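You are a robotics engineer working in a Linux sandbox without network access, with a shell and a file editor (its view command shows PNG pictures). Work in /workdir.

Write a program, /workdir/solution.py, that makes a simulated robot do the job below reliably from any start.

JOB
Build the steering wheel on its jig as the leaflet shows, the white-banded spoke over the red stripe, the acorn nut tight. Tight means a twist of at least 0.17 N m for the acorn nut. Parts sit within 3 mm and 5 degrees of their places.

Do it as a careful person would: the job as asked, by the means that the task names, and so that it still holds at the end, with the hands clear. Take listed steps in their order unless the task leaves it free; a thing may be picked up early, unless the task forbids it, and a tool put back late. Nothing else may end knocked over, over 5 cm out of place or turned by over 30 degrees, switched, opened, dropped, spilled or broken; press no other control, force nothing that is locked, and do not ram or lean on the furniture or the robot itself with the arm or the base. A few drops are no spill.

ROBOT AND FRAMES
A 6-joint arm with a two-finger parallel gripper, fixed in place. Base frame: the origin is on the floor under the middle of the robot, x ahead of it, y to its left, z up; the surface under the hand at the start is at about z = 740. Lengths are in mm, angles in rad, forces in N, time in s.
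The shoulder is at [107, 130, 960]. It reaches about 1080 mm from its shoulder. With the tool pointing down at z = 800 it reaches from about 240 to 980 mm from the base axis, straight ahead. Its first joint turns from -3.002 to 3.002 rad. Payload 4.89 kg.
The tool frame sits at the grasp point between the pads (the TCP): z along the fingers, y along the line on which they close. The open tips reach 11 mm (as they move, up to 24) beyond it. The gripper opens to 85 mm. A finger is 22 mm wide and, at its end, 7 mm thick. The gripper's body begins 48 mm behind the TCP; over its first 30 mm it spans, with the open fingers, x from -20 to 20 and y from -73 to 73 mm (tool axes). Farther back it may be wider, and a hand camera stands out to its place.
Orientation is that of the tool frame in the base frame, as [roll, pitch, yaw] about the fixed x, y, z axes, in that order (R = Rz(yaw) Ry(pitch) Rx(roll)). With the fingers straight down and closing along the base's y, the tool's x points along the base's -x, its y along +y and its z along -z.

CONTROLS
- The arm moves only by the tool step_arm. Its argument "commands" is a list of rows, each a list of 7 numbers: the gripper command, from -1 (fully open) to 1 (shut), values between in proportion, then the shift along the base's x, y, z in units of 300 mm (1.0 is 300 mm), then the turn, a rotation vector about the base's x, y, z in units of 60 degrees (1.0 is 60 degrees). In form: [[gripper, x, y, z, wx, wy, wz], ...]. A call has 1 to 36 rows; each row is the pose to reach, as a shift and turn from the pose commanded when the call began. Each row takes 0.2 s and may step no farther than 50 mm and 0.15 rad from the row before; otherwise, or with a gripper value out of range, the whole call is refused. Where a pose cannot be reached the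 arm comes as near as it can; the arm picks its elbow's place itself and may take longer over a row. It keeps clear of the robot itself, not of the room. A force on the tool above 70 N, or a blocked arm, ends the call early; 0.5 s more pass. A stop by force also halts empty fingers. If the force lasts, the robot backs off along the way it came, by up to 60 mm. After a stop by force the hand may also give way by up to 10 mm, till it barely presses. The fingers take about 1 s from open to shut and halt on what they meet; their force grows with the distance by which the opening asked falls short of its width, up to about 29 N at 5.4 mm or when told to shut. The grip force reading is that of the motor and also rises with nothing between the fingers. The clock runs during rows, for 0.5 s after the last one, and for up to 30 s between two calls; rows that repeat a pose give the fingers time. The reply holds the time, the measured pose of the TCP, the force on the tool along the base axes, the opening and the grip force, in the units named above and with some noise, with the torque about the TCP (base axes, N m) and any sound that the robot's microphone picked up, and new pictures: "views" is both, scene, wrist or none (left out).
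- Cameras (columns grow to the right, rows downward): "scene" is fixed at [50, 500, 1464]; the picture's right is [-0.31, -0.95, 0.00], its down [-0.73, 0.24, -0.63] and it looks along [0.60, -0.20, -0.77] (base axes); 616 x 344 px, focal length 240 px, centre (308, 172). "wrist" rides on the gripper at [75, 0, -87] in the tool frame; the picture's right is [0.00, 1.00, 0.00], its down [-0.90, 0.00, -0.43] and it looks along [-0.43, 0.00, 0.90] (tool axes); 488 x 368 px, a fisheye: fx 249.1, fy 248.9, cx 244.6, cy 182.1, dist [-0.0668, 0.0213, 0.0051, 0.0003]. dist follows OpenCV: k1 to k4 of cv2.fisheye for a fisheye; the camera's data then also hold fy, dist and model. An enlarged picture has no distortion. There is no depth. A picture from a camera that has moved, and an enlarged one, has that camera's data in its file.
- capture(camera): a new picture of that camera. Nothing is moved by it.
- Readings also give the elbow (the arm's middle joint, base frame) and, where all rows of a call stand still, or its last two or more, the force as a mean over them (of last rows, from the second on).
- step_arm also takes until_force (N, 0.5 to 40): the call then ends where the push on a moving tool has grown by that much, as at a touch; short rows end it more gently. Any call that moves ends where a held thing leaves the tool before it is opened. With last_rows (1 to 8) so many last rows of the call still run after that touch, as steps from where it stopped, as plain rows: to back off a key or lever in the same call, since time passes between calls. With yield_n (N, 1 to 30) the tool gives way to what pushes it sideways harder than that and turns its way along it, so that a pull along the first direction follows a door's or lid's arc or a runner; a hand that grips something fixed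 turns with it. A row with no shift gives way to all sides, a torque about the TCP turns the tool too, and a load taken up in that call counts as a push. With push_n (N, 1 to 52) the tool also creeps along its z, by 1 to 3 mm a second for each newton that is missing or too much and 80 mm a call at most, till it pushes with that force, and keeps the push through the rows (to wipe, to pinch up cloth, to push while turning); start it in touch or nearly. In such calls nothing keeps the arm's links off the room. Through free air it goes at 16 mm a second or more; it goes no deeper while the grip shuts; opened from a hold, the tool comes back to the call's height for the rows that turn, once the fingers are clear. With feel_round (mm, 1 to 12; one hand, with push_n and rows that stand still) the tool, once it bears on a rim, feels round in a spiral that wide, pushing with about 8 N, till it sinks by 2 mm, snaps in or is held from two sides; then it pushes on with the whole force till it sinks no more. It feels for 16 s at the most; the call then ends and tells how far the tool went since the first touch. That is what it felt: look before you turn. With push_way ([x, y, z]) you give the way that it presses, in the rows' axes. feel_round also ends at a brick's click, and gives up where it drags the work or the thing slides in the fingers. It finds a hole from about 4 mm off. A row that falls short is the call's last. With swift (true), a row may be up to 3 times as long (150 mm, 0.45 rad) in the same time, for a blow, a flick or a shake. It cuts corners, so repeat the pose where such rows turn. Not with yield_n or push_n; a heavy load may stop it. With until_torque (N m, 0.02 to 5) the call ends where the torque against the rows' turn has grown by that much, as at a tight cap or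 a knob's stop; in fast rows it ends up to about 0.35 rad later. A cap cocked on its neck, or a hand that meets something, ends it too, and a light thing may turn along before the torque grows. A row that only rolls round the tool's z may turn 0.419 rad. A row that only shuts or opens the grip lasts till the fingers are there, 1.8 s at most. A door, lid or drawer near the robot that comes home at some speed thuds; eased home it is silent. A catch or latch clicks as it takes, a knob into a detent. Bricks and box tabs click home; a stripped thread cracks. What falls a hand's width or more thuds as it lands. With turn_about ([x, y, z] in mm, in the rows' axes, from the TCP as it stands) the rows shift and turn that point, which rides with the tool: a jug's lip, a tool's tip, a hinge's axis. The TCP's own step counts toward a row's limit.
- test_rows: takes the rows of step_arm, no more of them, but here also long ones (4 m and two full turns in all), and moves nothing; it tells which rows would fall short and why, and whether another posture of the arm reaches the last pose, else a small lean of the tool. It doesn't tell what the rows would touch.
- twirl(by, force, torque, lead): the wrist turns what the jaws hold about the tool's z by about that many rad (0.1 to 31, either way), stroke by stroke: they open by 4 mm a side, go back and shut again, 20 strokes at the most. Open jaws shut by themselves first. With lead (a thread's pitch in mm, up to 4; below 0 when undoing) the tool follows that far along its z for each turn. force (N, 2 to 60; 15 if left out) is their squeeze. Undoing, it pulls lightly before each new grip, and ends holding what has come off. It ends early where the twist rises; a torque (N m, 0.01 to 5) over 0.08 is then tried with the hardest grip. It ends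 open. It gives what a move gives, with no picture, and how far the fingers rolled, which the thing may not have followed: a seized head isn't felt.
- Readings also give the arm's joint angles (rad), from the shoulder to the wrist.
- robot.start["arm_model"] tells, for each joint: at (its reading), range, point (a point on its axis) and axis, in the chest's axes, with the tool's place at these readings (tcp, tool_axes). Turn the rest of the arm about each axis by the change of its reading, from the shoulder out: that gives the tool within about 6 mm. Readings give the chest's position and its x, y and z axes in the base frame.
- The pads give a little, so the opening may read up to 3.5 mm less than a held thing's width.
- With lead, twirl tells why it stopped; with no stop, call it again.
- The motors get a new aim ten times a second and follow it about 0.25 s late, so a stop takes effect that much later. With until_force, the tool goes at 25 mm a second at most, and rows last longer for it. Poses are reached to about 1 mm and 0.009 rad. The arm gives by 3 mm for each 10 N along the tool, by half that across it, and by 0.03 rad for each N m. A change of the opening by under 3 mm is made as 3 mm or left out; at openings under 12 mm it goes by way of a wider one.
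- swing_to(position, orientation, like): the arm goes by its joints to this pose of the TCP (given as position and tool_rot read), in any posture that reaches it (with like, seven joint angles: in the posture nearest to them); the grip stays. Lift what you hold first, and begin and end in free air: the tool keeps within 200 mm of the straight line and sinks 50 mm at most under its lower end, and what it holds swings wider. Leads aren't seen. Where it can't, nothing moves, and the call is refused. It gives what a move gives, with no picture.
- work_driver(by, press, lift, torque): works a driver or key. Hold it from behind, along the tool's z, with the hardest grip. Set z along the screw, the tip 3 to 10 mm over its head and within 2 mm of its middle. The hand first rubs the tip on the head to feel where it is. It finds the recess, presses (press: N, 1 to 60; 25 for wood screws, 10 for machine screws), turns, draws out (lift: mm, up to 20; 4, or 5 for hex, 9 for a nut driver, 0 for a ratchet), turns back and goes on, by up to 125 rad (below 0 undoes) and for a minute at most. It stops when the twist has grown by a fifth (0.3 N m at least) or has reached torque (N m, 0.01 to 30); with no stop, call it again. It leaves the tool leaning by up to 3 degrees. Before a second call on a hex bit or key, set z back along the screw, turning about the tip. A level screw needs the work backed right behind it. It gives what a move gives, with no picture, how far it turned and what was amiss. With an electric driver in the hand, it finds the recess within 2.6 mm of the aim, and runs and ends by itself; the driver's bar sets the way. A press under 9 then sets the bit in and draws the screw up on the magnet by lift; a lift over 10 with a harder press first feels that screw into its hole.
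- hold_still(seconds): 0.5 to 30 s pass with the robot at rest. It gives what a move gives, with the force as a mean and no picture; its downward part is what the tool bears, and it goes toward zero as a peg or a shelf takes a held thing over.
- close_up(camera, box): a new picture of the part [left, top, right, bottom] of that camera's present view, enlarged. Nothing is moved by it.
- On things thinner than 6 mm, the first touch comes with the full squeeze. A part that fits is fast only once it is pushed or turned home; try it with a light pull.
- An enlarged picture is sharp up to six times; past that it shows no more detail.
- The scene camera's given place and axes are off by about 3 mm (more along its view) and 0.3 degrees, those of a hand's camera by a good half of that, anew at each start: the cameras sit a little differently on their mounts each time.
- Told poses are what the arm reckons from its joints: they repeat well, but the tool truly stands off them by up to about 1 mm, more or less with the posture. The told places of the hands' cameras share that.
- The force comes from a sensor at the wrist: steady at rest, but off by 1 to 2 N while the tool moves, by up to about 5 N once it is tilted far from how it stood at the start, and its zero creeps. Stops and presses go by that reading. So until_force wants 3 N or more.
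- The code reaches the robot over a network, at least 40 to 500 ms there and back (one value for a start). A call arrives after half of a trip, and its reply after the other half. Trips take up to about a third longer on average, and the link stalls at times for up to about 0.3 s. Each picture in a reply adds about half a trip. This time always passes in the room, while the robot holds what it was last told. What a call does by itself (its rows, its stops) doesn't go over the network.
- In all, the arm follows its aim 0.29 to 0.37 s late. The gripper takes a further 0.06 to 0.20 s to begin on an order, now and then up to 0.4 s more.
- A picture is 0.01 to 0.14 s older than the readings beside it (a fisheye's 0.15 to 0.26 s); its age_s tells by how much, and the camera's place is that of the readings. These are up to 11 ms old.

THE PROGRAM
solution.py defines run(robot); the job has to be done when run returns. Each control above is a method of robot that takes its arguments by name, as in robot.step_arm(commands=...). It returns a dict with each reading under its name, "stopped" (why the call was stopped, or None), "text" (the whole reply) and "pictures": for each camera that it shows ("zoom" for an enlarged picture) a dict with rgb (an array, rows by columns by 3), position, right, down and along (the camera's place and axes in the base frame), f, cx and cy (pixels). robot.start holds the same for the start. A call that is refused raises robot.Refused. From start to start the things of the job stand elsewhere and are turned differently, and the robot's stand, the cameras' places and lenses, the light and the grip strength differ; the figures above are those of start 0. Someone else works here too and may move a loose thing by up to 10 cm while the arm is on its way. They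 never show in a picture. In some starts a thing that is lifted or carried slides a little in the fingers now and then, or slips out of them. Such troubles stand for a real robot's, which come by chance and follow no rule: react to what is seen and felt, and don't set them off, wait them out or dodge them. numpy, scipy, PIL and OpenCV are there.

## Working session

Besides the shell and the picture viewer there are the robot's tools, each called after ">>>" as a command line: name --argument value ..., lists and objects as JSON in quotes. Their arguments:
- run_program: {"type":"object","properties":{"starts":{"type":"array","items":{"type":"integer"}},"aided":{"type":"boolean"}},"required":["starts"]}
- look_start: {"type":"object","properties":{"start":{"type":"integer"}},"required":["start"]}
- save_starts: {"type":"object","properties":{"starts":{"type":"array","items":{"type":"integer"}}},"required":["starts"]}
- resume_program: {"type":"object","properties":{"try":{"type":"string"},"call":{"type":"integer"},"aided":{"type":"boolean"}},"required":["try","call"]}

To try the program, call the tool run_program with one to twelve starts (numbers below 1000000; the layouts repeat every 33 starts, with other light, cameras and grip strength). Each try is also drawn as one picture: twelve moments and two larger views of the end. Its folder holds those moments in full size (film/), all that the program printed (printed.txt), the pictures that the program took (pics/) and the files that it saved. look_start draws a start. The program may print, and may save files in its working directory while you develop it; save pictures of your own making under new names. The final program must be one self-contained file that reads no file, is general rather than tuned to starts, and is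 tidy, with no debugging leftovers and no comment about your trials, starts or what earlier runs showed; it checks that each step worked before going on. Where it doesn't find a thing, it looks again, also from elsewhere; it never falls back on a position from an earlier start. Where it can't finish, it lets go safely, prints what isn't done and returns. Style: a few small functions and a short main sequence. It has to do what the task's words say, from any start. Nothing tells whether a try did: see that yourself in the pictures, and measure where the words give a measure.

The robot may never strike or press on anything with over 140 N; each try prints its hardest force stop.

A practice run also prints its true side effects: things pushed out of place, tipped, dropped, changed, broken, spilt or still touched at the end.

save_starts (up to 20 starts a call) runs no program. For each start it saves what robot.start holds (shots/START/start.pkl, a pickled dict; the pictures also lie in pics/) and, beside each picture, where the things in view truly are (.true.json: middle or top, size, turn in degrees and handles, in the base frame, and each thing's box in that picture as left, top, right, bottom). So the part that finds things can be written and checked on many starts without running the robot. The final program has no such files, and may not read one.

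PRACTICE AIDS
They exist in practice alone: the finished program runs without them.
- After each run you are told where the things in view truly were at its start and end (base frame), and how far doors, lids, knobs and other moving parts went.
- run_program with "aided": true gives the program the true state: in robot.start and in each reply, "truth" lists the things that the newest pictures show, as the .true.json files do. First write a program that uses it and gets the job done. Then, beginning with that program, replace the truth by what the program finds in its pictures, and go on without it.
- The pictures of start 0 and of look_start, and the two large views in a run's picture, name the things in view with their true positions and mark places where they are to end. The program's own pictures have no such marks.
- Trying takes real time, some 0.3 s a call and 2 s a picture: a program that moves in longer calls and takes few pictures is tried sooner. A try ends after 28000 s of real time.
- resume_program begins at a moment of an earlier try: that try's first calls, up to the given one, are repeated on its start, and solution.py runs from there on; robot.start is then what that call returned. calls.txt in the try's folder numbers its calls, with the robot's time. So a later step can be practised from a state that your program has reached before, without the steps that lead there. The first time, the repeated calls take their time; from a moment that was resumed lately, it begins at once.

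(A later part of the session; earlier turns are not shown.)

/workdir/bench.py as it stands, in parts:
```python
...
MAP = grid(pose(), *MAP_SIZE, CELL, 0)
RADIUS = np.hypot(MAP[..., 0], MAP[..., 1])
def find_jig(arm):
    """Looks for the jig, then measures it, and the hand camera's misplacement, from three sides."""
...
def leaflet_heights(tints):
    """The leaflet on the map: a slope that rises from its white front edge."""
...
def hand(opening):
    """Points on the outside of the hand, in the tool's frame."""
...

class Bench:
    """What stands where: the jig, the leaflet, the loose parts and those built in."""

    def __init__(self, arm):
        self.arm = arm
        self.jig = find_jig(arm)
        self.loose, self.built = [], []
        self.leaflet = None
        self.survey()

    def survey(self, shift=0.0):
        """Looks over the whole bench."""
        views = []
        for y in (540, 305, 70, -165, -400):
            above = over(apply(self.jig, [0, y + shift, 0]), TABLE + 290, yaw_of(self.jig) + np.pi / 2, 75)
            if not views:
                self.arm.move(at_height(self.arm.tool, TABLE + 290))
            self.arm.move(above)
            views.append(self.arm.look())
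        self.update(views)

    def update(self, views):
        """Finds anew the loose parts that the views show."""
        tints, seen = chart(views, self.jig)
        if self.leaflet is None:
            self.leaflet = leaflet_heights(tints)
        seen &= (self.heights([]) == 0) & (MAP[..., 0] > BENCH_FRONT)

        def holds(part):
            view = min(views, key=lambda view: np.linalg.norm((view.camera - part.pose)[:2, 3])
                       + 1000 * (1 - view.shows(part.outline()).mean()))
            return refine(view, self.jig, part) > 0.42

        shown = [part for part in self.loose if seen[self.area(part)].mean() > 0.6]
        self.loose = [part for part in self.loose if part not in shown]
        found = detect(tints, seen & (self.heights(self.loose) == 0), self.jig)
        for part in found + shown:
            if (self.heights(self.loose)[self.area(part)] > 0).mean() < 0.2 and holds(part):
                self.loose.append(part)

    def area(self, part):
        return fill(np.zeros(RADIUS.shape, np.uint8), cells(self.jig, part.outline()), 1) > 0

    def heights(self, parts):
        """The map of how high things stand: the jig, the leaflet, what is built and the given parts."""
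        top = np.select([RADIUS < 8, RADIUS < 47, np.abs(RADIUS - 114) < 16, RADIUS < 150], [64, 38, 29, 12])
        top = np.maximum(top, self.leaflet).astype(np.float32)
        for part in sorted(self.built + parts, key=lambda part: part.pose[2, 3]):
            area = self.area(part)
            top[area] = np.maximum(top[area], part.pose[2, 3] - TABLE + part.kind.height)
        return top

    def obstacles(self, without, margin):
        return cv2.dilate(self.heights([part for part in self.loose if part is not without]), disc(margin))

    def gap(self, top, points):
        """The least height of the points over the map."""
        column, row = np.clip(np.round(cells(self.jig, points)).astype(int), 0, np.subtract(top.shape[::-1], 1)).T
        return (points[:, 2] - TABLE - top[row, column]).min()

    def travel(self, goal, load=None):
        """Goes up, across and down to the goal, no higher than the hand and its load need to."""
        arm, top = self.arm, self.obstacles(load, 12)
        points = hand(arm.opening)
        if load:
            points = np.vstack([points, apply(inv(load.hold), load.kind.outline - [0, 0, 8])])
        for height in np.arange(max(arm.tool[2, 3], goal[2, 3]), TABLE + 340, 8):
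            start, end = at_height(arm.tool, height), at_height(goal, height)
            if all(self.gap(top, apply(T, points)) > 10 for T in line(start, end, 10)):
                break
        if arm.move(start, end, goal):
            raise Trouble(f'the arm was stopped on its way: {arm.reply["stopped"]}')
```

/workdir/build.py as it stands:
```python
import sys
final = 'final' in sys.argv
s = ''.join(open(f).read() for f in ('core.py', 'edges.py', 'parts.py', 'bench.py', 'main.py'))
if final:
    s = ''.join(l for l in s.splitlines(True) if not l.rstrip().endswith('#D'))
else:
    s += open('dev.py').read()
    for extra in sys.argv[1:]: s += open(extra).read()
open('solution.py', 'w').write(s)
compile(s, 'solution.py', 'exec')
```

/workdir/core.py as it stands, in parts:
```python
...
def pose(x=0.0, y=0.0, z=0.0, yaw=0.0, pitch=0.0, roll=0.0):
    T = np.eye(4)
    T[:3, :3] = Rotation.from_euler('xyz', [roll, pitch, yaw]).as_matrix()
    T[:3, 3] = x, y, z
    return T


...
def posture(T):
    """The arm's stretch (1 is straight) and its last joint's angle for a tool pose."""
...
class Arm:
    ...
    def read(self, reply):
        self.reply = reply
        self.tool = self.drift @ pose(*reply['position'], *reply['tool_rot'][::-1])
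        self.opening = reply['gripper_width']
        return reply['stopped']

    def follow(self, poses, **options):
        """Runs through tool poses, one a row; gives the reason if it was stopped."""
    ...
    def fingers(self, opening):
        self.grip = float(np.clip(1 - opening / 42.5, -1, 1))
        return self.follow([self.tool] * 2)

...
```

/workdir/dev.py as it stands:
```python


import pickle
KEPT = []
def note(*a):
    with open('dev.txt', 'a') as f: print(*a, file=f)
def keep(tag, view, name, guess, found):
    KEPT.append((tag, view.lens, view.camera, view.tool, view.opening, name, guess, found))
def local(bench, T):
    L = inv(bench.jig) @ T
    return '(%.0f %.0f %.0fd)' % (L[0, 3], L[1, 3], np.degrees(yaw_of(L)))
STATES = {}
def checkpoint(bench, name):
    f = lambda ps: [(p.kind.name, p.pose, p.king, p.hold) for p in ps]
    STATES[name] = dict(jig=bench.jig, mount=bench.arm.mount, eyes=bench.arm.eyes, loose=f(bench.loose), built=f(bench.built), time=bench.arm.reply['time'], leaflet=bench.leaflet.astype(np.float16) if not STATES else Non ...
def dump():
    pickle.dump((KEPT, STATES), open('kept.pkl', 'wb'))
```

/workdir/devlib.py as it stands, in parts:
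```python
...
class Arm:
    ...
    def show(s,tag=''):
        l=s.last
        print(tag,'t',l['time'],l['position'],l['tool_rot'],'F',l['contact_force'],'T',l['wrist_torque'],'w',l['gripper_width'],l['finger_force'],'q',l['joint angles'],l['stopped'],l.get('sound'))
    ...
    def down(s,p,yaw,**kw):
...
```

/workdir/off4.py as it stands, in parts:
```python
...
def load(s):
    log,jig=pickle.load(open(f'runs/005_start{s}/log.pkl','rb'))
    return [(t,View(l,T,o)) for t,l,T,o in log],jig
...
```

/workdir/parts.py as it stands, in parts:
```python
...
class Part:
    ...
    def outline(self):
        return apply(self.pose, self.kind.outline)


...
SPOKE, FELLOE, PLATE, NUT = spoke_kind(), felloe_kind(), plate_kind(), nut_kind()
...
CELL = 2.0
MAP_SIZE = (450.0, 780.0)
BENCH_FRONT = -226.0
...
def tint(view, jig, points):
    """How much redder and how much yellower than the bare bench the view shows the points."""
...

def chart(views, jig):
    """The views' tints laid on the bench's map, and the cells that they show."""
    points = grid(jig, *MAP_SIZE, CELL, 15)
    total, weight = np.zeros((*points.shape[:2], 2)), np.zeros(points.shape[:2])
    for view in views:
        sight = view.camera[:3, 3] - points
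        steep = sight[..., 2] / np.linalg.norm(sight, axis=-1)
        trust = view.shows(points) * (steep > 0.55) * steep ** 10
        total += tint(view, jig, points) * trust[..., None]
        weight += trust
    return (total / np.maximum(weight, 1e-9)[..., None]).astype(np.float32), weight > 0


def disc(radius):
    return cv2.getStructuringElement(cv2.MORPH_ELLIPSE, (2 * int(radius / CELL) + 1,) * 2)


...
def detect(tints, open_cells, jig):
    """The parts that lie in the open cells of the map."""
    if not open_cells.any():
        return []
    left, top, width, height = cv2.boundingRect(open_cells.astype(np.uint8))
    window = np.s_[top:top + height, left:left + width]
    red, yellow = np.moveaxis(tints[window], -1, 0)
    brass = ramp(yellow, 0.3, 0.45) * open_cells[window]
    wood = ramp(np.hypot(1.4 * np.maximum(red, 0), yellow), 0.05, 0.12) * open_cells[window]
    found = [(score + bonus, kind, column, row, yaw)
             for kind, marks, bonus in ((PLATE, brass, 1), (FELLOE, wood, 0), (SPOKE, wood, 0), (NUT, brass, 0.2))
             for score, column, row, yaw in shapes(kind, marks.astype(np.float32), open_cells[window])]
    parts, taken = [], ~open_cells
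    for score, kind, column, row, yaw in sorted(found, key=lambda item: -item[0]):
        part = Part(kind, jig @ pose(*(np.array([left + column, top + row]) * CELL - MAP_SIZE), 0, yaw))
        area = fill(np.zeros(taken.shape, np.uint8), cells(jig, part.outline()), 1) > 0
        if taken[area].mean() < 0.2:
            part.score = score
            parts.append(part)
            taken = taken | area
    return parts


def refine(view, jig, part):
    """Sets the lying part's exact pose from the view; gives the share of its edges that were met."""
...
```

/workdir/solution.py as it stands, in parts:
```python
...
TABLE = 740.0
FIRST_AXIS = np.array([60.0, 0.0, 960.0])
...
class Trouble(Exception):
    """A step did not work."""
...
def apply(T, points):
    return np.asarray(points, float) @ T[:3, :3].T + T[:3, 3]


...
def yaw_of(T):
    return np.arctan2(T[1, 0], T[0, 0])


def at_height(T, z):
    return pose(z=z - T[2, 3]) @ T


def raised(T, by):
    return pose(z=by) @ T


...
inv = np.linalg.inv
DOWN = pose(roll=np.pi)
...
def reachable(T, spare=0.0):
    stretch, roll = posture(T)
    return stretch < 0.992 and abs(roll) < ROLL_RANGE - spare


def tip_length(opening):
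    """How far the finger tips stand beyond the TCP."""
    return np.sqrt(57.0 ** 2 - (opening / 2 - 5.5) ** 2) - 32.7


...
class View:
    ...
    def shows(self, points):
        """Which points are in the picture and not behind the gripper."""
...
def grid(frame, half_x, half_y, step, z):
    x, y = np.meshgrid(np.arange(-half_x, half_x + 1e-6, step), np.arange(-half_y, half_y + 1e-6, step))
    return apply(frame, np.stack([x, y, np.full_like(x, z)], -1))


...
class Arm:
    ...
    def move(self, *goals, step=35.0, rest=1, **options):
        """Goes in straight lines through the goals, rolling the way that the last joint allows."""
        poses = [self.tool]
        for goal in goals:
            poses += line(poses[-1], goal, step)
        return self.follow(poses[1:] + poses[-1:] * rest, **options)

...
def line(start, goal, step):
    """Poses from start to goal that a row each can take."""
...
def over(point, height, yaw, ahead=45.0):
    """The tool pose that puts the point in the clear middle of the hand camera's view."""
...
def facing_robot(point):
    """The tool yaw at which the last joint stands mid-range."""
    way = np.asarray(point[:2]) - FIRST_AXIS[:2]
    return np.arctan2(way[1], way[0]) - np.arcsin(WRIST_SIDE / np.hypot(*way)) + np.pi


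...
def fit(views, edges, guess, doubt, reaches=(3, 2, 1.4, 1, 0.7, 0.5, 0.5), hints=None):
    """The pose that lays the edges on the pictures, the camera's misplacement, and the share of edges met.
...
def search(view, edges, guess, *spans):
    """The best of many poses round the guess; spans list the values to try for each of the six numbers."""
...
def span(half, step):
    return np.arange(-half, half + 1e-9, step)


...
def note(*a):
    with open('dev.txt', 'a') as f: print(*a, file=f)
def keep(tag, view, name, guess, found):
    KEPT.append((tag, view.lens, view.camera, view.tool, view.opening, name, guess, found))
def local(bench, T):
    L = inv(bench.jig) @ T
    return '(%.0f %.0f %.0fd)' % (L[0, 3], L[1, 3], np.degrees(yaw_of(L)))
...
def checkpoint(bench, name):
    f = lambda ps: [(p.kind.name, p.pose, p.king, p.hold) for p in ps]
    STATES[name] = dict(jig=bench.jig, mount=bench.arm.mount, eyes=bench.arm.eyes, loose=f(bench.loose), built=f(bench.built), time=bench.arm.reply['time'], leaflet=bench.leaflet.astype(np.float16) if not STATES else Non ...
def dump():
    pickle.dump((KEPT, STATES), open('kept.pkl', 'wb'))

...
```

>>> run_program --starts '[3]' --aided true

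```text
start 3: the program ran to its end; ended at 261 s after 61 calls; force stops 0; side effects: none; picture: runs/015_start3/film.png
truly, at the start (base frame, mm): king spoke middle [213.0, 507.0, 749.0], turned 113.0 degrees; wheel spoke middle [301.0, 357.0, 749.0], turned -140.0 degrees; wheel spoke middle [270.0, 566.0, 749.0], turned 130.0 degrees; wheel spoke middle [405.0, 634.0, 749.0], turned 171.0 degrees; wheel spoke middle [495.0, 516.0, 749.0], turned -126.0 degrees; wheel spoke middle [107.0, 480.0, 749.0], turned 147.0 degrees; rim felloe middle [552.0, 26.0, 749.0], turned 70.0 degrees; rim felloe middle [685.0, -87.0, 749.0], turned 57.0 degrees; rim felloe middle [634.0, 80.0, 749.0], turned 47.0 degrees; rim felloe middle [756.0, -50.0, 749.0], turned 45.0 degrees; rim felloe middle [698.0, 111.0, 749.0], turned 46.0 degrees; rim felloe middle [858.0, -3.0, 749.0], turned -8.0 degrees; hub plate middle [748.0, 269.0, 748.0], turned 108.0 degrees; acorn nut middle [896.0, 159.0, 753.0], turned 62.0 degrees
truly, at the end (base frame, mm): king spoke middle [213.0, 507.0, 749.0], turned 113.0 degrees; wheel spoke middle [301.0, 357.0, 749.0], turned -140.0 degrees; wheel spoke middle [270.0, 566.0, 749.0], turned 130.0 degrees; wheel spoke middle [405.0, 634.0, 749.0], turned 171.0 degrees; wheel spoke middle [495.0, 516.0, 749.0], turned -126.0 degrees; wheel spoke middle [107.0, 480.0, 749.0], turned 147.0 degrees; rim felloe middle [552.0, 26.0, 749.0], turned 70.0 degrees; rim felloe middle [685.0, -87.0, 749.0], turned 57.0 degrees; rim felloe middle [634.0, 80.0, 749.0], turned 47.0 degrees; rim felloe middle [756.0, -50.0, 749.0], turned 45.0 degrees; rim felloe middle [698.0, 111.0, 749.0], turned 46.0 degrees; rim felloe middle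 [858.0, -3.0, 749.0], turned -8.0 degrees; hub plate middle [510.0, 298.0, 785.0], turned 172.0 degrees; acorn nut middle [510.0, 298.0, 806.0], turned 62.0 degrees; leaflet middle [824.0, 517.0, 873.0], turned -43.0 degrees
```

```bash
cd /workdir; cat runs/015_start3/dev.txt
```

```text
[[75.7, 0.9, -87.1], [75.8, -0.2, -87.3], [75.4, 0.7, -87.3], [74.3, -0.4, -87.1], [75.8, 0.2, -86.8], [76.0, 0.2, -86.9], [76.1, 0.2, -86.9], [75.9, 0.3, -87.1], [76.0, -0.1, -87.0]]
 approach hub plate (147 -189 -0d) direct [-0.  0. 28.] 54
 approach hub plate (147 -188 1d) direct [-0.  0. 28.] 54
  gripped 36.0 23.8 [-1.1, -0.6, 0.4]
  in hand [-0.6  0.2 -0.1] [ 0.  0. -0.] 0.77 0.78 0.80
  in hand [0.  0.1 0. ] [-0.  0.  0.] 0.78 0.68 0.76
  lined up [-0.26 -0.1   0.03] 1
  down [-0.2  0.3 -0.4] True
  in hand [0.  0.1 0. ] [ 0.  0. -0.] 0.69 0.66 0.68
  sits [-0.4  0.5 -1.1] [ 1. -4. -1.] 0.71
 approach acorn nut (174 -371 19d) direct [-0. -0. 25.] 42
 approach acorn nut (174 -371 18d) direct [-0. -0. 25.] 42
  gripped 24.1 24.2 [0.1, -0.3, 0.1]
  in hand [0.1 0.1 0. ] [-0. -0.  0.] 0.91 0.91 0.62
  in hand [ 0.2 -0.1  0. ] [-0. -0.  0.] 0.80 0.47 0.63
  lined up [ 0.07  0.28 -0.67] 0
  down [-0.2  0.1 11. ] True
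  in hand [-0.   0.1 -0. ] [0. 0. 0.] 0.97 0.54 0.73
on [0. 0. 0.] 0.0 24.1 [-0.4, -0.3, 0.2] [0.09, -0.05, 0.0] 90 stopped in row 3: the force on the tool changed by as much as was asked; the commanded pose now lies on the row's line, as far along as the tool got {"joints allow a turn about the tool's z of": [2.967, -2.967], 'stopped in row 3': "the force on the tool changed by as much as was asked; the commanded pose now lies on the row's line, as far along as the tool got"} [([0.1, 0.4, 76.0], 49.0, 0)]
feel [-0.1 -0.2 -0.4] -0.0 24.1 [-0.6, 0.6, 0.8] [0.06, -0.09, 0.0] 98 stopped in row 3: it sank and bears again, or is held from two sides; the commanded pose is now the measured one {'mean force': [-1.32, -1.0, 7.4], "joints allow a turn about the tool's z of": [2.967, -2.967], 'the tool went since the first touch': [-0.1, -0.2, -0.4], 'stopped in row 3': 'it sank and bears again, or is held from two sides; the commanded pose is now the measured one'} [([0.1, -0.6, 76.0], 49.0, 0)]
twirl [-0.1 -0.3 -3.5] -0.08 37.7 [-0.5, -0.2, 0.9] [0.03, -0.06, 0.01] 152 None {'mean force': [-0.16, -0.24, 0.54], 'fingers rolled': 12.497, 'strokes': 6} [([0.1, -0.6, 73.0], 54.0, 0)]
twirl [ 0.2 -0.6 -6.6] -0.16 37.7 [0.0, -0.2, 0.3] [0.02, 0.0, 0.0] 206 None {'mean force': [-0.31, -0.13, 0.44], 'fingers rolled': 12.497, 'strokes': 6} [([0.1, -0.6, 70.0], 58.0, 0)]
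twirl [ 0.1 -0.4 -9.9] -0.23 37.7 [0.4, 0.0, 0.6] [-0.01, 0.07, -0.02] 261 None {'mean force': [0.05, 0.09, 0.35], 'fingers rolled': 12.497, 'strokes': 6} [([0.1, -0.6, 66.0], 62.0, 0)]
```

```bash
cd /workdir && tail -4 runs/015_start3/calls.txt; cat > exp_nut2.py <<'EOF'

def run(robot):
    arm = Arm(robot); T = arm.tool.copy()
    def rep(tag): r = arm.reply; print(tag, (arm.tool - T)[:3, 3].round(1), round(posture(arm.tool)[1], 3), r['gripper_width'], r['wrist_torque'], round(r['time']), r['stopped'], {k: r[k] for k in r if k not in robot.start and 'row' not in k and 'joints' not in k})
    for k in range(2):
        arm.read(robot.twirl(by=12.5, force=20, torque=0.3, lead=1.5)); rep('twirl')
    arm.fingers(0); rep('shut')
    for k in range(8):
        arm.follow([arm.tool @ pose(yaw=0.012)] * 3); rep('turn')
        if abs(arm.reply['wrist_torque'][2]) > 0.45: break
EOF
python build.py exp_nut2.py
```

```text
58 206.1 s twirl
59 206.3 s capture
60 260.6 s twirl
61 260.7 s capture
```

>>> resume_program --try "015_start3" --call 60

```text
start 3: the program ran to its end; ended at 303 s after 11 calls; force stops 0; side effects: wh nut is still touched; picture: runs/016_start3/film.png
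truly, at the start (base frame, mm): king spoke middle [213.0, 507.0, 749.0], turned 113.0 degrees; wheel spoke middle [301.0, 357.0, 749.0], turned -140.0 degrees; wheel spoke middle [270.0, 566.0, 749.0], turned 130.0 degrees; wheel spoke middle [405.0, 634.0, 749.0], turned 171.0 degrees; wheel spoke middle [495.0, 516.0, 749.0], turned -126.0 degrees; wheel spoke middle [107.0, 480.0, 749.0], turned 147.0 degrees; rim felloe middle [552.0, 26.0, 749.0], turned 70.0 degrees; rim felloe middle [685.0, -87.0, 749.0], turned 57.0 degrees; rim felloe middle [634.0, 80.0, 749.0], turned 47.0 degrees; rim felloe middle [756.0, -50.0, 749.0], turned 45.0 degrees; rim felloe middle [698.0, 111.0, 749.0], turned 46.0 degrees; rim felloe middle [858.0, -3.0, 749.0], turned -8.0 degrees; hub plate middle [748.0, 269.0, 748.0], turned 108.0 degrees; acorn nut middle [896.0, 159.0, 753.0], turned 62.0 degrees
truly, at the end (base frame, mm): king spoke middle [213.0, 507.0, 749.0], turned 113.0 degrees; wheel spoke middle [301.0, 357.0, 749.0], turned -140.0 degrees; wheel spoke middle [270.0, 566.0, 749.0], turned 130.0 degrees; wheel spoke middle [405.0, 634.0, 749.0], turned 171.0 degrees; wheel spoke middle [495.0, 516.0, 749.0], turned -126.0 degrees; wheel spoke middle [107.0, 480.0, 749.0], turned 147.0 degrees; rim felloe middle [552.0, 26.0, 749.0], turned 70.0 degrees; rim felloe middle [685.0, -87.0, 749.0], turned 57.0 degrees; rim felloe middle [634.0, 80.0, 749.0], turned 47.0 degrees; rim felloe middle [756.0, -50.0, 749.0], turned 45.0 degrees; hub plate middle [510.0, 298.0, 785.0], turned 172.0 degrees; acorn nut middle [510.0, 298.0, 805.0], turned -63.0 degrees; leaflet middle [824.0, 517.0, 873.0], turned -43.0 degrees
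twirl [-0.4  0.2 -0.4] 0.886 36.7 [0.0, -0.04, 0.01] 277 the twist at the wrist rose to the torque asked for {}
twirl [-0.3  0.4 -0.3] 0.899 36.7 [0.02, -0.02, 0.0] 290 the twist at the wrist rose to the torque asked for {}
shut [-0.3  0.4 -0.3] 0.896 24.1 [-0.04, 0.15, 0.05] 292 None {}
turn [-0.3  0.4 -0.3] 0.902 24.1 [-0.11, 0.23, 0.34] 293 None {}
turn [-0.3  0.5 -0.3] 0.911 24.5 [-0.03, 0.24, 0.33] 294 None {}
turn [-0.3  0.5 -0.3] 0.925 24.5 [-0.08, 0.2, 0.35] 296 None {}
turn [-0.3  0.5 -0.4] 0.933 24.5 [-0.01, 0.03, 0.4] 297 None {}
turn [-0.4  0.6 -0.4] 0.948 24.5 [-0.07, 0.04, 0.42] 299 None {}
turn [-0.4  0.6 -0.4] 0.964 24.8 [-0.04, -0.03, 0.42] 300 None {}
turn [-0.4  0.5 -0.4] 0.97 24.8 [-0.11, 0.05, 0.4] 302 None {}
turn [-0.4  0.6 -0.5] 0.988 24.8 [0.03, -0.1, 0.42] 303 None {}
```

```bash
cd /workdir
python - <<'EOF'
s=open('bench.py').read()
a=s.index("class Bench:"); b=s.index("    def area(self, part):")
s=s[:a]+'''class Bench:
    """What stands where: the jig, the leaflet, the loose parts and those built in."""

    def __init__(self, arm):
        self.arm = arm
        self.jig = find_jig(arm)
        self.loose, self.built = [], []
        self.leaflet = 0.0
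        arm.move(at_height(arm.tool, TABLE + 290))
        self.survey()

    def survey(self, shift=0.0):
        """Looks over the whole bench."""
        views = []
        for y in (540, 305, 70, -165, -400):
            self.travel(over(apply(self.jig, [0, y + shift, 0]), TABLE + 290, yaw_of(self.jig) + np.pi / 2, 75))
            views.append(self.arm.look())
        self.leaflet = leaflet_heights(chart(views, self.jig)[0])
        self.update(views)

    def look_round(self, point):
        """Looks over the bench near the point, from two sides."""
        views = []
        for turn in (-1.2, 1.2):
            self.travel(over(point, TABLE + 220, facing_robot(point) + turn))
            views.append(self.arm.look())
        self.update(views)

    def update(self, views, target=None):
        """Finds anew the loose parts that the views show well, and the target."""
        tints, steep = chart(views, self.jig)
        bare = (self.heights([]) == 0) & (MAP[..., 0] > BENCH_FRONT)

        def is_there(part):
            view = min(views, key=lambda view: np.linalg.norm((view.camera - part.pose)[:2, 3])
                       + 1000 * (1 - view.shows(part.outline()).mean()))
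            return refine(view, self.jig, part) > 0.42

        shown = [part for part in self.loose if part is target or (steep[self.area(part)] > 0.68).mean() > 0.9]
        self.loose = [part for part in self.loose if part not in shown]
        found = detect(tints, bare & (steep > 0) & (self.heights(self.loose) == 0), self.jig)
        for part in found + shown:
            if (self.heights(self.loose)[self.area(part)] > 0).mean() < 0.3 and is_there(part):
                self.loose.append(part)

'''+s[b:]
a=s.index("    def travel(")
s=s[:a]+'''    def travel(self, goal, load=None):
        """Goes up, across and down to the goal, no higher than the hand and its load need to."""
        arm, top = self.arm, np.maximum(self.obstacles(load, 12), 20)
        points = hand(arm.opening)
        if load:
            points = np.vstack([points, apply(inv(load.hold), load.kind.outline - [0, 0, 8])])
        for height in np.arange(min(arm.tool[2, 3], goal[2, 3]), TABLE + 340, 8):
            start, end = (at_height(T, max(T[2, 3], height)) for T in (arm.tool, goal))
            if all(self.gap(top, apply(T, points)) > 10 for T in [start] + line(start, end, 10)):
                break
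        if arm.move(start, end, goal):
            raise Trouble(f'the arm was stopped on its way: {arm.reply["stopped"]}')
'''
open('bench.py','w').write(s)
s=open('parts.py').read()
a=s.index("def chart("); b=s.index("def disc(")
s=s[:a]+'''def chart(views, jig):
    """The views' tints laid on the bench's map, and how steeply the best of them looks down on each cell."""
    points = grid(jig, *MAP_SIZE, CELL, 15)
    total, weight, steepest = np.zeros((*points.shape[:2], 2)), np.full(points.shape[:2], 1e-9), 0
    for view in views:
        sight = view.camera[:3, 3] - points
        steep = sight[..., 2] / np.linalg.norm(sight, axis=-1)
        steep *= (steep > 0.55) & view.shows(points)
        total += tint(view, jig, points) * steep[..., None] ** 10
        weight += steep ** 10
        steepest = np.maximum(steepest, steep)
    return (total / weight[..., None]).astype(np.float32), steepest


'''+s[b:]
s=s.replace("            part.score = score\n","")
open('parts.py','w').write(s)
EOF
cat > main.py <<'EOF'


# ---------------------------------------------------------------- taking and moving parts

LEANS = [(pitch, roll) for pitch in span(0.7, 0.175) for roll in span(0.26, 0.13)]
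LOOK_FROM = 60.0


def holds(kind, leans):
    """Tool poses on the part, in its own frame, each with how awkward it is."""
    for floor in (kind.floor, 13):
        for pitch, roll in leans:
            low = 11 * abs(np.sin(pitch)) + (kind.width / 2 + 7.5) * abs(np.sin(roll))
            if floor + low > kind.top - 2:
                continue
            for spot in kind.spots:
                hold = raised(spot, floor + low) @ pose(pitch=pitch, roll=roll) @ DOWN @ pose(z=-tip_length(kind.width))
                backward, camera_low = hold[:3, 0] @ kind.key < 0, max(0, -hold[2, 0])
                yield (np.linalg.norm((spot - kind.spots[0])[:2, 3]) + 25 * backward + 8 * (floor - kind.floor)
                       + 40 * abs(pitch) + 150 * abs(roll) + 40 * camera_low), hold


def aim(seat, part, hold):
    """The seat, turned for a round part so that the tool needn't follow the part's own turn."""
    return seat @ pose(yaw=-yaw_of(hold)) if part.kind in (PLATE, NUT) else seat


def in_reach(tool):
    return reachable(tool) and reachable(raised(tool, LOOK_FROM))


def choose_grip(bench, part, top, leans=((0, 0),), seat=None):
    """The best (hold, opening) that is clear of the heights in top, and that serves at the seat too."""
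    here = bench.arm.tool[:3, 0]
    for _, hold in sorted(holds(part.kind, leans), key=lambda option: option[0] - (part.pose @ option[1])[:3, 0] @ here):
        tool = part.pose @ hold
        if in_reach(tool) and (seat is None or reachable(aim(seat, part, hold) @ hold)):
            for opening in part.kind.width + np.array([18, 12, 7]):
                if bench.gap(top, apply(tool, hand(opening))) > 0.5:
                    return hold, opening
    return None


def free_place(bench, part, seat=None):
    """Where the held part can be laid down so that it is clear of the wheel and easy to take again."""
    top, wide = bench.obstacles(part, 2), bench.obstacles(part, 24)
    wide[(RADIUS < 220) | (MAP[..., 0] < BENCH_FRONT + 30) | (MAP[..., 0] > 200)] = 99
    places = grid(bench.jig, 200, 500, 20, 0).reshape(-1, 3)
    places = places[np.abs(np.linalg.norm(places[:, :2] - FIRST_AXIS[:2], axis=1) - 620) < 240]
    for place in places[np.argsort(np.linalg.norm(places - part.pose[:3, 3], axis=1))]:
        for turn in sorted(span(3.0, 0.5), key=abs):
            trial = Part(part.kind, pose(*place, yaw_of(part.pose) + turn))
            tool = trial.pose @ part.hold
            if (bench.gap(wide, trial.outline()) > -1 and in_reach(tool)
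                    and bench.gap(top, apply(raised(tool, 3), hand(part.kind.width + 12))) > 0
                    and choose_grip(bench, trial, top, seat=seat)):
                return trial.pose
    raise Trouble('there is no free place on the bench')


def check_grip(arm, part):
    if abs(arm.opening + 1 - part.kind.width) > 3.5:
        raise Trouble(f'the {part.kind.name} is not in the fingers')


def find_in_hand(arm, part):
    """Measures how the part sits in the fingers: as it did, sunk between them, or shifted and swung."""
    check_grip(arm, part)
    view, kind = arm.look(), part.kind
    pads = pose(z=tip_length(kind.width) - 6)
    frame, to_pads = arm.tool @ pads, inv(part.hold @ pads)
    edges = np.hstack([apply(to_pads, kind.edges[:, :3]), *(kind.edges[:, k:k + 3] @ to_pads[:3, :3].T for k in (3, 6))])
    sunk = search(view, edges, frame, 0, 0, span(8, 1) + 6, 0, 0, 0)[0]
    swung = search(view, edges, frame, span(9, 1.5), 0, span(7.5, 1.5) + 4.5, 0, span(0.24, 0.03), 0)[0]
    results = []
    for handicap, guess, doubt in ((0, frame, [1, 0.5, 0.15, 0.002, 0.002, 0.006]),
                                   (0.07, sunk, [0.4, 0.5, 1, 0.002, 0.003, 0.006]),
                                   (0.2, swung, [2, 0.5, 1, 0.002, 0.03, 0.006])):
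        found, _, share = fit([view], edges, guess, doubt, (2, 1.4, 1, 0.7, 0.5, 0.5))
        results.append((share - handicap, share, found))
    _, share, found = max(results, key=lambda result: result[0])
    d = inv(frame) @ found; note('  in hand', d[:3, 3].round(1), (1000 * cv2.Rodrigues(d[:3, :3])[0].ravel()).round(), *(f'{r[1]:.2f}' for r in results), 'MOVED' * int(share != results[0][1]))  #D
    keep('hand', view, kind.name, arm.tool @ inv(part.hold), found @ to_pads)  #D
    if share < 0.4:
        raise Trouble(f'the {kind.name} does not sit in the fingers as it should')
    part.pose = found @ to_pads
    part.hold = inv(part.pose) @ arm.tool


def grasp(arm, part, hold, opening):
    tool = part.pose @ hold
    arm.fingers(opening)
    arm.move(raised(tool, 28))
    if arm.move(tool, step=5, until_force=6) and (arm.tool - tool)[2, 3] > 2.5:
        raise Trouble(f'the fingers met something on their way to the {part.kind.name}')
    part.hold = inv(part.pose) @ arm.tool
    arm.fingers(0)
    note('  gripped', arm.opening, arm.reply['contact_force'])  #D
    find_in_hand(arm, part)
    arm.move(raised(arm.tool, 30))
    check_grip(arm, part)


def set_down(bench, part, seat=None):
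    arm, place = bench.arm, free_place(bench, part, seat)
    note('  set down at', local(bench, place))  #D
    bench.travel(raised(place @ part.hold, 25), part)
    check_grip(arm, part)
    arm.move(raised(place @ part.hold, -12), step=4, until_force=4)
    arm.fingers(arm.opening + 12)
    part.pose, part.hold = place, None
    arm.move(raised(arm.tool, LOOK_FROM))


# ---------------------------------------------------------------- fitting parts

def line_up(arm, part, target):
    """Brings the held part to the target; the last corrections are for its hole."""
    arm.move(target @ part.hold)
    for _ in range(2):
        miss = apply(target, part.kind.key) - apply(arm.tool @ inv(part.hold), part.kind.key)
        if np.hypot(*miss[:2]) > 0.4:
            arm.move(pose(*miss[:2]) @ arm.tool)


def work_in(arm, reach=1.6):
    """Circles the tool under a light push, so that the held part finds its way down."""
    turns = np.arange(1, 25)
    radii = reach * np.minimum(np.minimum(turns / 12, 1), (24 - turns) / 4)
    start = arm.tool
    arm.follow([pose(r * np.cos(k * np.pi / 4), r * np.sin(k * np.pi / 4)) @ start for k, r in zip(turns, radii)], push_n=4)
    note('  WORKED in', (arm.tool - start)[:3, 3].round(1), arm.reply['contact_force'], arm.reply['stopped'])  #D


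def height_over(seat, arm, part):
    """How far the held part's middle or its hole is above the seat."""
    return apply(inv(seat) @ arm.tool @ inv(part.hold), [(0, 0, 0), part.kind.key])[:, 2].max()


def engage(bench, part, seat):
    """Lowers the held part onto its pin, dowels or stud."""
    arm, kind = bench.arm, part.kind
    rise, engaged = {SPOKE: (21, 11.5), FELLOE: (21, 9.5), PLATE: (29, 3), NUT: (14, 13)}[kind]
    bench.travel(raised(seat @ part.hold, rise + 12), part)
    for _ in range(3):
        find_in_hand(arm, part)
        line_up(arm, part, raised(seat, rise))
        arm.move(raised(arm.tool, -rise - 4), step=3, until_force=5)
        note('  down', (inv(seat) @ arm.tool @ inv(part.hold))[:3, 3].round(1), bool(arm.reply['stopped']))  #D
        if height_over(seat, arm, part) > engaged:
            work_in(arm)
        find_in_hand(arm, part)
        if height_over(seat, arm, part) < engaged:
            return
        arm.move(raised(arm.tool, rise - height_over(seat, arm, part) + 4))
    raise Trouble(f'the {kind.name} does not go into its place')


def press(arm, touch, force):
    """Lets go, presses down with the shut finger tips and tells how far above the touch pose they bear."""
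    arm.fingers(arm.opening + 10)
    arm.move(at_height(arm.tool, touch[2, 3] + 14), raised(touch, 14))
    arm.fingers(0)
    arm.move(raised(touch, -6), step=3, until_force=force)
    proud = (arm.tool - touch)[2, 3] + 0.5
    note('  pressed', round(proud, 1), bool(arm.reply['stopped']), 'HIGH' * int(abs(proud) > 1.5))  #D
    arm.move(raised(arm.tool, 4))
    return proud


def on_top(seat, part):
    """The tool pose at which the shut finger tips touch the seated part."""
    return seat @ pose(*part.kind.spots[0][:2, 3], part.kind.height + tip_length(0), yaw_of(part.hold)) @ DOWN


def press_home(arm, part, seat):
    """Presses the engaged part down; if it hangs, takes it by its top and works it in."""
    touch = on_top(seat, part)
    for _ in range(4):
        proud = press(arm, touch, 10)
        if abs(proud) < 1.5:
            return
        arm.fingers(part.kind.width + 10)
        arm.move(raised(touch, proud - 8), step=3, until_force=5)
        arm.fingers(0)
        check_grip(arm, part)
        work_in(arm)
    raise Trouble(f'the {part.kind.name} does not go home')


def screw_down(arm, part, seat):
    """Starts the nut on the stud and turns it till it is tight."""
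    arm.follow([arm.tool] * 3, push_n=8, feel_round=3)
    note('  felt', (inv(seat) @ arm.tool @ inv(part.hold))[:3, 3].round(1), arm.reply['stopped'])  #D
    for _ in range(3):
        stop = arm.read(arm.robot.twirl(by=20, force=20, torque=0.3, lead=1.5))
        note('  twirl', (inv(seat) @ arm.tool @ inv(part.hold))[:3, 3].round(1), stop, arm.reply.get('fingers rolled'))  #D
        if stop:
            break
    if 'torque asked for' not in (stop or '') or press(arm, on_top(seat, part), 5) > 2:
        raise Trouble('the acorn nut did not come tight on the plate')


def insert(bench, part, seat):
    arm, kind = bench.arm, part.kind
    seat = aim(seat, part, part.hold)
    engage(bench, part, seat)
    if kind is NUT:
        screw_down(arm, part, seat)
    elif kind is PLATE:
        arm.fingers(kind.width + 14)
    else:
        press_home(arm, part, seat)
    arm.move(raised(arm.tool, 25))
    arm.fingers(85)
    part.pose, part.hold = seat, None
    bench.loose.remove(part)
    bench.built.append(part)


# ---------------------------------------------------------------- the job

def distance(part, other):
    return np.linalg.norm(part.outline()[:, None, :2] - other.outline()[:, :2], axis=-1).min()


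def candidates(bench, kind, king):
    """The loose parts that could be meant, those near the jig first."""
    for shift in (0, 60, None):
        parts = [part for part in bench.loose if part.kind is kind and (part.king or not king)]
        if parts:
            return sorted(parts, key=lambda part: np.linalg.norm(part.outline() - bench.jig[:3, 3], axis=1).min())
        if shift is None:
            raise Trouble(f'no {kind.name} was found')
        note('  SURVEY')  #D
        bench.survey(shift)


def plan(bench, kind, seat, king):
    """The part to take next, its grip, and whether it can go straight to the seat or is only to be moved."""
    parts, seated = candidates(bench, kind, king), Part(kind, seat)
    in_the_way = [part for part in bench.loose if kind is SPOKE and distance(part, seated) < 12]
    for part in parts:
        grip = set(in_the_way) <= {part} and choose_grip(bench, part, bench.obstacles(part, 2), seat=seat)
        if grip:
            return part, grip, True
    for part in in_the_way + parts + sorted(bench.loose, key=lambda other: distance(other, parts[0]))[1:3]:
        grip = choose_grip(bench, part, bench.obstacles(part, 2), LEANS)
        if grip:
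            return part, grip, False
    raise Trouble(f'the {kind.name} cannot be gripped where it lies')


def approach(bench, *step):
    """Goes over the part to take next, until a look from there bears the plan out."""
    arm, looked = bench.arm, None
    for look in range(7):
        part, grip, direct = plan(bench, *step)
        above = raised(part.pose @ grip[0], LOOK_FROM)
        away = inv(arm.tool) @ above
        note(' approach', part.kind.name, local(bench, part.pose), 'direct' if direct else 'ROUGH', grip[0][:3, 3].round(), grip[1])  #D
        if look and np.linalg.norm(away[:3, 3]) < 8 + 6 * look and (away[0, 0] > 0.95 or look > 2):
            return part, grip, direct
        bench.travel(above)
        count = len(bench.loose)
        bench.update([arm.look()], part)
        if len(bench.loose) < count:
            note('  LOST from sight', count, len(bench.loose))  #D
            bench.look_round(part.pose[:3, 3])
    raise Trouble('the part to take next could not be made out')


def recover(bench):
    """After a mishap: lays down what is still held, gets the hand clear and looks at what lies there now."""
    arm = bench.arm
    for part in [part for part in bench.loose if part.hold is not None]:
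        lifted = (arm.tool @ inv(part.hold))[2, 3] > TABLE + 4
        if arm.grip > 0.9 and arm.opening > 10 and lifted:
            set_down(bench, part)
        else:
            bench.loose.remove(part)
    if arm.opening > 10 and arm.grip > 0.9:
        arm.fingers(arm.opening + 8)
    arm.move(raised(arm.tool, LOOK_FROM))
    arm.fingers(85)
    bench.look_round(arm.tool[:3, 3])


def install(bench, kind, seat, king):
    mishaps = 0
    for _ in range(12):
        try:
            part, grip, direct = approach(bench, kind, seat, king)
            grasp(bench.arm, part, *grip)
            if direct:
                return insert(bench, part, seat)
            set_down(bench, part, seat if part.kind is kind else None)
            bench.arm.fingers(85)
        except Trouble as trouble:
            note('  TROUBLE', trouble, '|', bench.arm.reply['stopped'], local(bench, bench.arm.tool), round(bench.arm.tool[2, 3] - TABLE))  #D
            mishaps += 1
            if mishaps > 3:
                raise
            recover(bench)
    raise Trouble(f'the {kind.name} could not be put in')


def steps(jig):
    """The leaflet's steps: the part's name, its kind and its seat."""
    round_the_jig = [jig @ pose(yaw=k * np.pi / 3) for k in range(6)]
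    middle = pose(*jig[:3, 3], facing_robot(jig[:3, 3]))
    return ([('king spoke' if k == 0 else f'spoke {k + 1}', SPOKE, T @ pose(105, 0, 20)) for k, T in enumerate(round_the_jig)]
            + [(f'felloe {k + 1}', FELLOE, T @ pose(114, 0, 29)) for k, T in enumerate(round_the_jig)]
            + [('hub plate', PLATE, raised(middle, 38)), ('acorn nut', NUT, raised(middle, 53))])


def run(robot):
    arm = Arm(robot)
    try:
        bench = Bench(arm)
        note('jig', bench.jig[:2, 3].round(1), arm.mount[:3, 3].round(1), len(bench.loose))  #D
        for name, kind, seat in steps(bench.jig)[len(bench.built):]:
            note(name, arm.reply['time'])  #D
            checkpoint(bench, name)  #D
            install(bench, kind, seat, name == 'king spoke')
        arm.move(raised(arm.tool, 100))
        note('DONE', arm.reply['time'])  #D
    except Trouble as trouble:
        print('Not done:', trouble)
    finally:  #D
        dump()  #D
EOF
sed -i 's/    arm, looked = bench.arm, None/    arm = bench.arm/' main.py
cat > rep.py <<'EOF'
import sys,glob,re
for d in sorted(glob.glob(f'runs/{sys.argv[1]}_*'),key=lambda d:int(d.split('start')[1])):
    try: L=open(d+'/dev.txt').read().split('\n')
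    except: print(d,'no log'); continue
    print('==',d[5:],L[0]); step=''; last=''
    for l in L[1:]:
        if l and l[0]!=' ': step=l
        if re.search('MOVED|WORKED|HIGH|ROUGH|LOST|SURVEY|TROUBLE|DONE|STRAY|TURN',l) and l!=last: print('  ',step.rsplit(' ',1)[0] if l[0]==' ' else '','|',l.strip()[:150])
        last=l
EOF
python build.py
```

```text
(no output)
```

>>> run_program --starts '[1,7,13,14]'

```text
start 1: the program ran to its end; ended at 944 s after 402 calls; force stops 0; side effects: none; picture: runs/017_start1/film.png
truly, at the start (base frame, mm): king spoke middle [409.0, 355.0, 749.0], turned 124.0 degrees; wheel spoke middle [449.0, 442.0, 749.0], turned 126.0 degrees; wheel spoke middle [608.0, 526.0, 749.0], turned -45.0 degrees; wheel spoke middle [541.0, 531.0, 749.0], turned 137.0 degrees; wheel spoke middle [458.0, 197.0, 749.0], turned -62.0 degrees; wheel spoke middle [230.0, 514.0, 749.0], turned 154.0 degrees; rim felloe middle [607.0, 46.0, 749.0], turned -118.0 degrees; rim felloe middle [1068.0, 93.0, 749.0], turned -71.0 degrees; rim felloe middle [734.0, 45.0, 749.0], turned 48.0 degrees; rim felloe middle [808.0, -146.0, 749.0], turned -143.0 degrees; rim felloe middle [812.0, 110.0, 749.0], turned 67.0 degrees; rim felloe middle [944.0, -43.0, 749.0], turned 114.0 degrees; hub plate middle [968.0, 192.0, 748.0], turned 131.0 degrees; acorn nut middle [789.0, 396.0, 753.0], turned 157.0 degrees
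truly, at the end (base frame, mm): king spoke middle [691.0, 337.0, 769.0], turned 45.0 degrees; wheel spoke middle [589.0, 365.0, 769.0], turned 105.0 degrees; wheel spoke middle [644.0, 162.0, 769.0], turned -75.0 degrees; wheel spoke middle [542.0, 188.0, 769.0], turned -135.0 degrees; wheel spoke middle [515.0, 290.0, 769.0], turned 165.0 degrees; wheel spoke middle [718.0, 236.0, 769.0], turned -15.0 degrees; rim felloe middle [693.0, 338.0, 778.0], turned 45.0 degrees; rim felloe middle [721.0, 235.0, 778.0], turned -15.0 degrees; rim felloe middle [589.0, 367.0, 778.0], turned 105.0 degrees; rim felloe middle [540.0, 186.0, 778.0], turned -135.0 degrees; rim felloe middle [512.0, 290.0, 778.0], turned 165.0 degrees; rim felloe middle [645.0, 159.0, 778.0], turned -75.0 degrees; hub plate middle [616.0, 263.0, 785.0], turned 10.0 degrees; acorn nut middle [617.0, 263.0, 806.0], turned 136.0 degrees; leaflet middle [862.0, 538.0, 873.0], turned -49.0 degrees

start 7: the program ran to its end; ended at 926 s after 439 calls; force stops 0; side effects: none; picture: runs/017_start7/film.png
truly, at the start (base frame, mm): king spoke middle [314.0, 463.0, 749.0], turned -24.0 degrees; wheel spoke middle [272.0, 403.0, 749.0], turned -47.0 degrees; wheel spoke middle [447.0, 464.0, 749.0], turned 145.0 degrees; wheel spoke middle [567.0, 475.0, 749.0], turned 133.0 degrees; wheel spoke middle [404.0, 249.0, 749.0], turned -82.0 degrees; wheel spoke middle [169.0, 380.0, 749.0], turned 137.0 degrees; rim felloe middle [785.0, -62.0, 749.0], turned 25.0 degrees; rim felloe middle [753.0, -185.0, 749.0], turned 53.0 degrees; rim felloe middle [751.0, 98.0, 749.0], turned -35.0 degrees; rim felloe middle [890.0, -235.0, 749.0], turned 141.0 degrees; rim felloe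 middle [863.0, 87.0, 749.0], turned -54.0 degrees; rim felloe middle [992.0, -100.0, 749.0], turned -125.0 degrees; hub plate middle [557.0, 3.0, 748.0], turned -107.0 degrees
truly, at the end (base frame, mm): king spoke middle [691.0, 267.0, 769.0], turned 45.0 degrees; wheel spoke middle [644.0, 91.0, 769.0], turned -75.0 degrees; wheel spoke middle [543.0, 118.0, 769.0], turned -135.0 degrees; wheel spoke middle [515.0, 219.0, 769.0], turned 165.0 degrees; wheel spoke middle [589.0, 294.0, 769.0], turned 105.0 degrees; wheel spoke middle [718.0, 165.0, 769.0], turned -15.0 degrees; rim felloe middle [588.0, 296.0, 778.0], turned 105.0 degrees; rim felloe middle [541.0, 116.0, 778.0], turned -136.0 degrees; rim felloe middle [513.0, 220.0, 778.0], turned 165.0 degrees; rim felloe middle [721.0, 165.0, 778.0], turned -14.0 degrees; rim felloe middle [693.0, 268.0, 778.0], turned 45.0 degrees; rim felloe middle [645.0, 89.0, 778.0], turned -76.0 degrees; hub plate middle [617.0, 193.0, 785.0], turned 2.0 degrees; acorn nut middle [617.0, 192.0, 806.0], turned 9.0 degrees; leaflet middle [914.0, 395.0, 873.0], turned -39.0 degrees

start 13: the program ran to its end; ended at 1067 s after 512 calls; force stops 0; side effects: none; picture: runs/017_start13/film.png
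truly, at the start (base frame, mm): king spoke middle [331.0, 530.0, 749.0], turned 138.0 degrees; wheel spoke middle [360.0, 561.0, 749.0], turned 137.0 degrees; wheel spoke middle [461.0, 535.0, 749.0], turned 128.0 degrees; wheel spoke middle [565.0, 599.0, 749.0], turned 140.0 degrees; wheel spoke middle [372.0, 320.0, 749.0], turned -68.0 degrees; wheel spoke middle [263.0, 508.0, 749.0], turned 151.0 degrees; rim felloe middle [691.0, 28.0, 749.0], turned 70.0 degrees; rim felloe middle [799.0, -81.0, 749.0], turned 44.0 degrees; rim felloe middle [574.0, 137.0, 749.0], turned 54.0 degrees; rim felloe middle [906.0, -76.0, 749.0], turned -121.0 degrees; rim felloe middle [804.0, 304.0, 749.0], turned 168.0 degrees; rim felloe middle [896.0, 53.0, 749.0], turned 47.0 degrees; hub plate middle [1048.0, 289.0, 748.0], turned -161.0 degrees; acorn nut middle [925.0, 138.0, 753.0], turned 9.0 degrees
truly, at the end (base frame, mm): king spoke middle [691.0, 408.0, 769.0], turned 45.0 degrees; wheel spoke middle [643.0, 233.0, 769.0], turned -75.0 degrees; wheel spoke middle [515.0, 361.0, 769.0], turned 165.0 degrees; wheel spoke middle [589.0, 435.0, 769.0], turned 105.0 degrees; wheel spoke middle [542.0, 260.0, 769.0], turned -135.0 degrees; wheel spoke middle [717.0, 307.0, 769.0], turned -15.0 degrees; rim felloe middle [513.0, 361.0, 778.0], turned 165.0 degrees; rim felloe middle [644.0, 231.0, 778.0], turned -75.0 degrees; rim felloe middle [692.0, 410.0, 778.0], turned 45.0 degrees; rim felloe middle [720.0, 307.0, 778.0], turned -15.0 degrees; rim felloe middle [588.0, 438.0, 778.0], turned 105.0 degrees; rim felloe middle [540.0, 258.0, 778.0], turned -135.0 degrees; hub plate middle [617.0, 334.0, 785.0], turned 8.0 degrees; acorn nut middle [617.0, 334.0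, 806.0], turned -105.0 degrees; leaflet middle [812.0, 625.0, 873.0], turned -57.0 degrees

start 14: the program ran to its end; ended at 793 s after 350 calls; force stops 0; side effects: none; picture: runs/017_start14/film.png
truly, at the start (base frame, mm): king spoke middle [527.0, 435.0, 749.0], turned 48.0 degrees; wheel spoke middle [365.0, 462.0, 749.0], turned -16.0 degrees; wheel spoke middle [439.0, 556.0, 749.0], turned 157.0 degrees; wheel spoke middle [565.0, 704.0, 749.0], turned 88.0 degrees; wheel spoke middle [323.0, 382.0, 749.0], turned 139.0 degrees; wheel spoke middle [706.0, 487.0, 749.0], turned 135.0 degrees; rim felloe middle [688.0, 17.0, 749.0], turned 43.0 degrees; rim felloe middle [894.0, -170.0, 749.0], turned -150.0 degrees; rim felloe middle [794.0, 72.0, 749.0], turned 49.0 degrees; rim felloe middle [917.0, -74.0, 749.0], turned 38.0 degrees; rim felloe middle [848.0, 112.0, 749.0], turned 44.0 degrees; rim felloe middle [990.0, 41.0, 749.0], turned -123.0 degrees; hub plate middle [853.0, 254.0, 748.0], turned -81.0 degrees; acorn nut middle [1042.0, 299.0, 753.0], turned 130.0 degrees
truly, at the end (base frame, mm): king spoke middle [727.0, 373.0, 769.0], turned 45.0 degrees; wheel spoke middle [551.0, 326.0, 769.0], turned 165.0 degrees; wheel spoke middle [578.0, 224.0, 769.0], turned -135.0 degrees; wheel spoke middle [753.0, 272.0, 769.0], turned -15.0 degrees; wheel spoke middle [679.0, 197.0, 769.0], turned -75.0 degrees; wheel spoke middle [625.0, 400.0, 769.0], turned 105.0 degrees; rim felloe middle [548.0, 326.0, 778.0], turned 165.0 degrees; rim felloe middle [756.0, 271.0, 778.0], turned -15.0 degrees; rim felloe middle [729.0, 374.0, 778.0], turned 45.0 degrees; rim felloe middle [679.0, 194.0, 778.0], turned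 -75.0 degrees; rim felloe middle [624.0, 402.0, 778.0], turned 105.0 degrees; rim felloe middle [577.0, 222.0, 778.0], turned -135.0 degrees; hub plate middle [652.0, 298.0, 785.0], turned -141.0 degrees; acorn nut middle [652.0, 298.0, 806.0], turned -102.0 degrees; leaflet middle [868.0, 575.0, 873.0], turned -43.0 degrees
```

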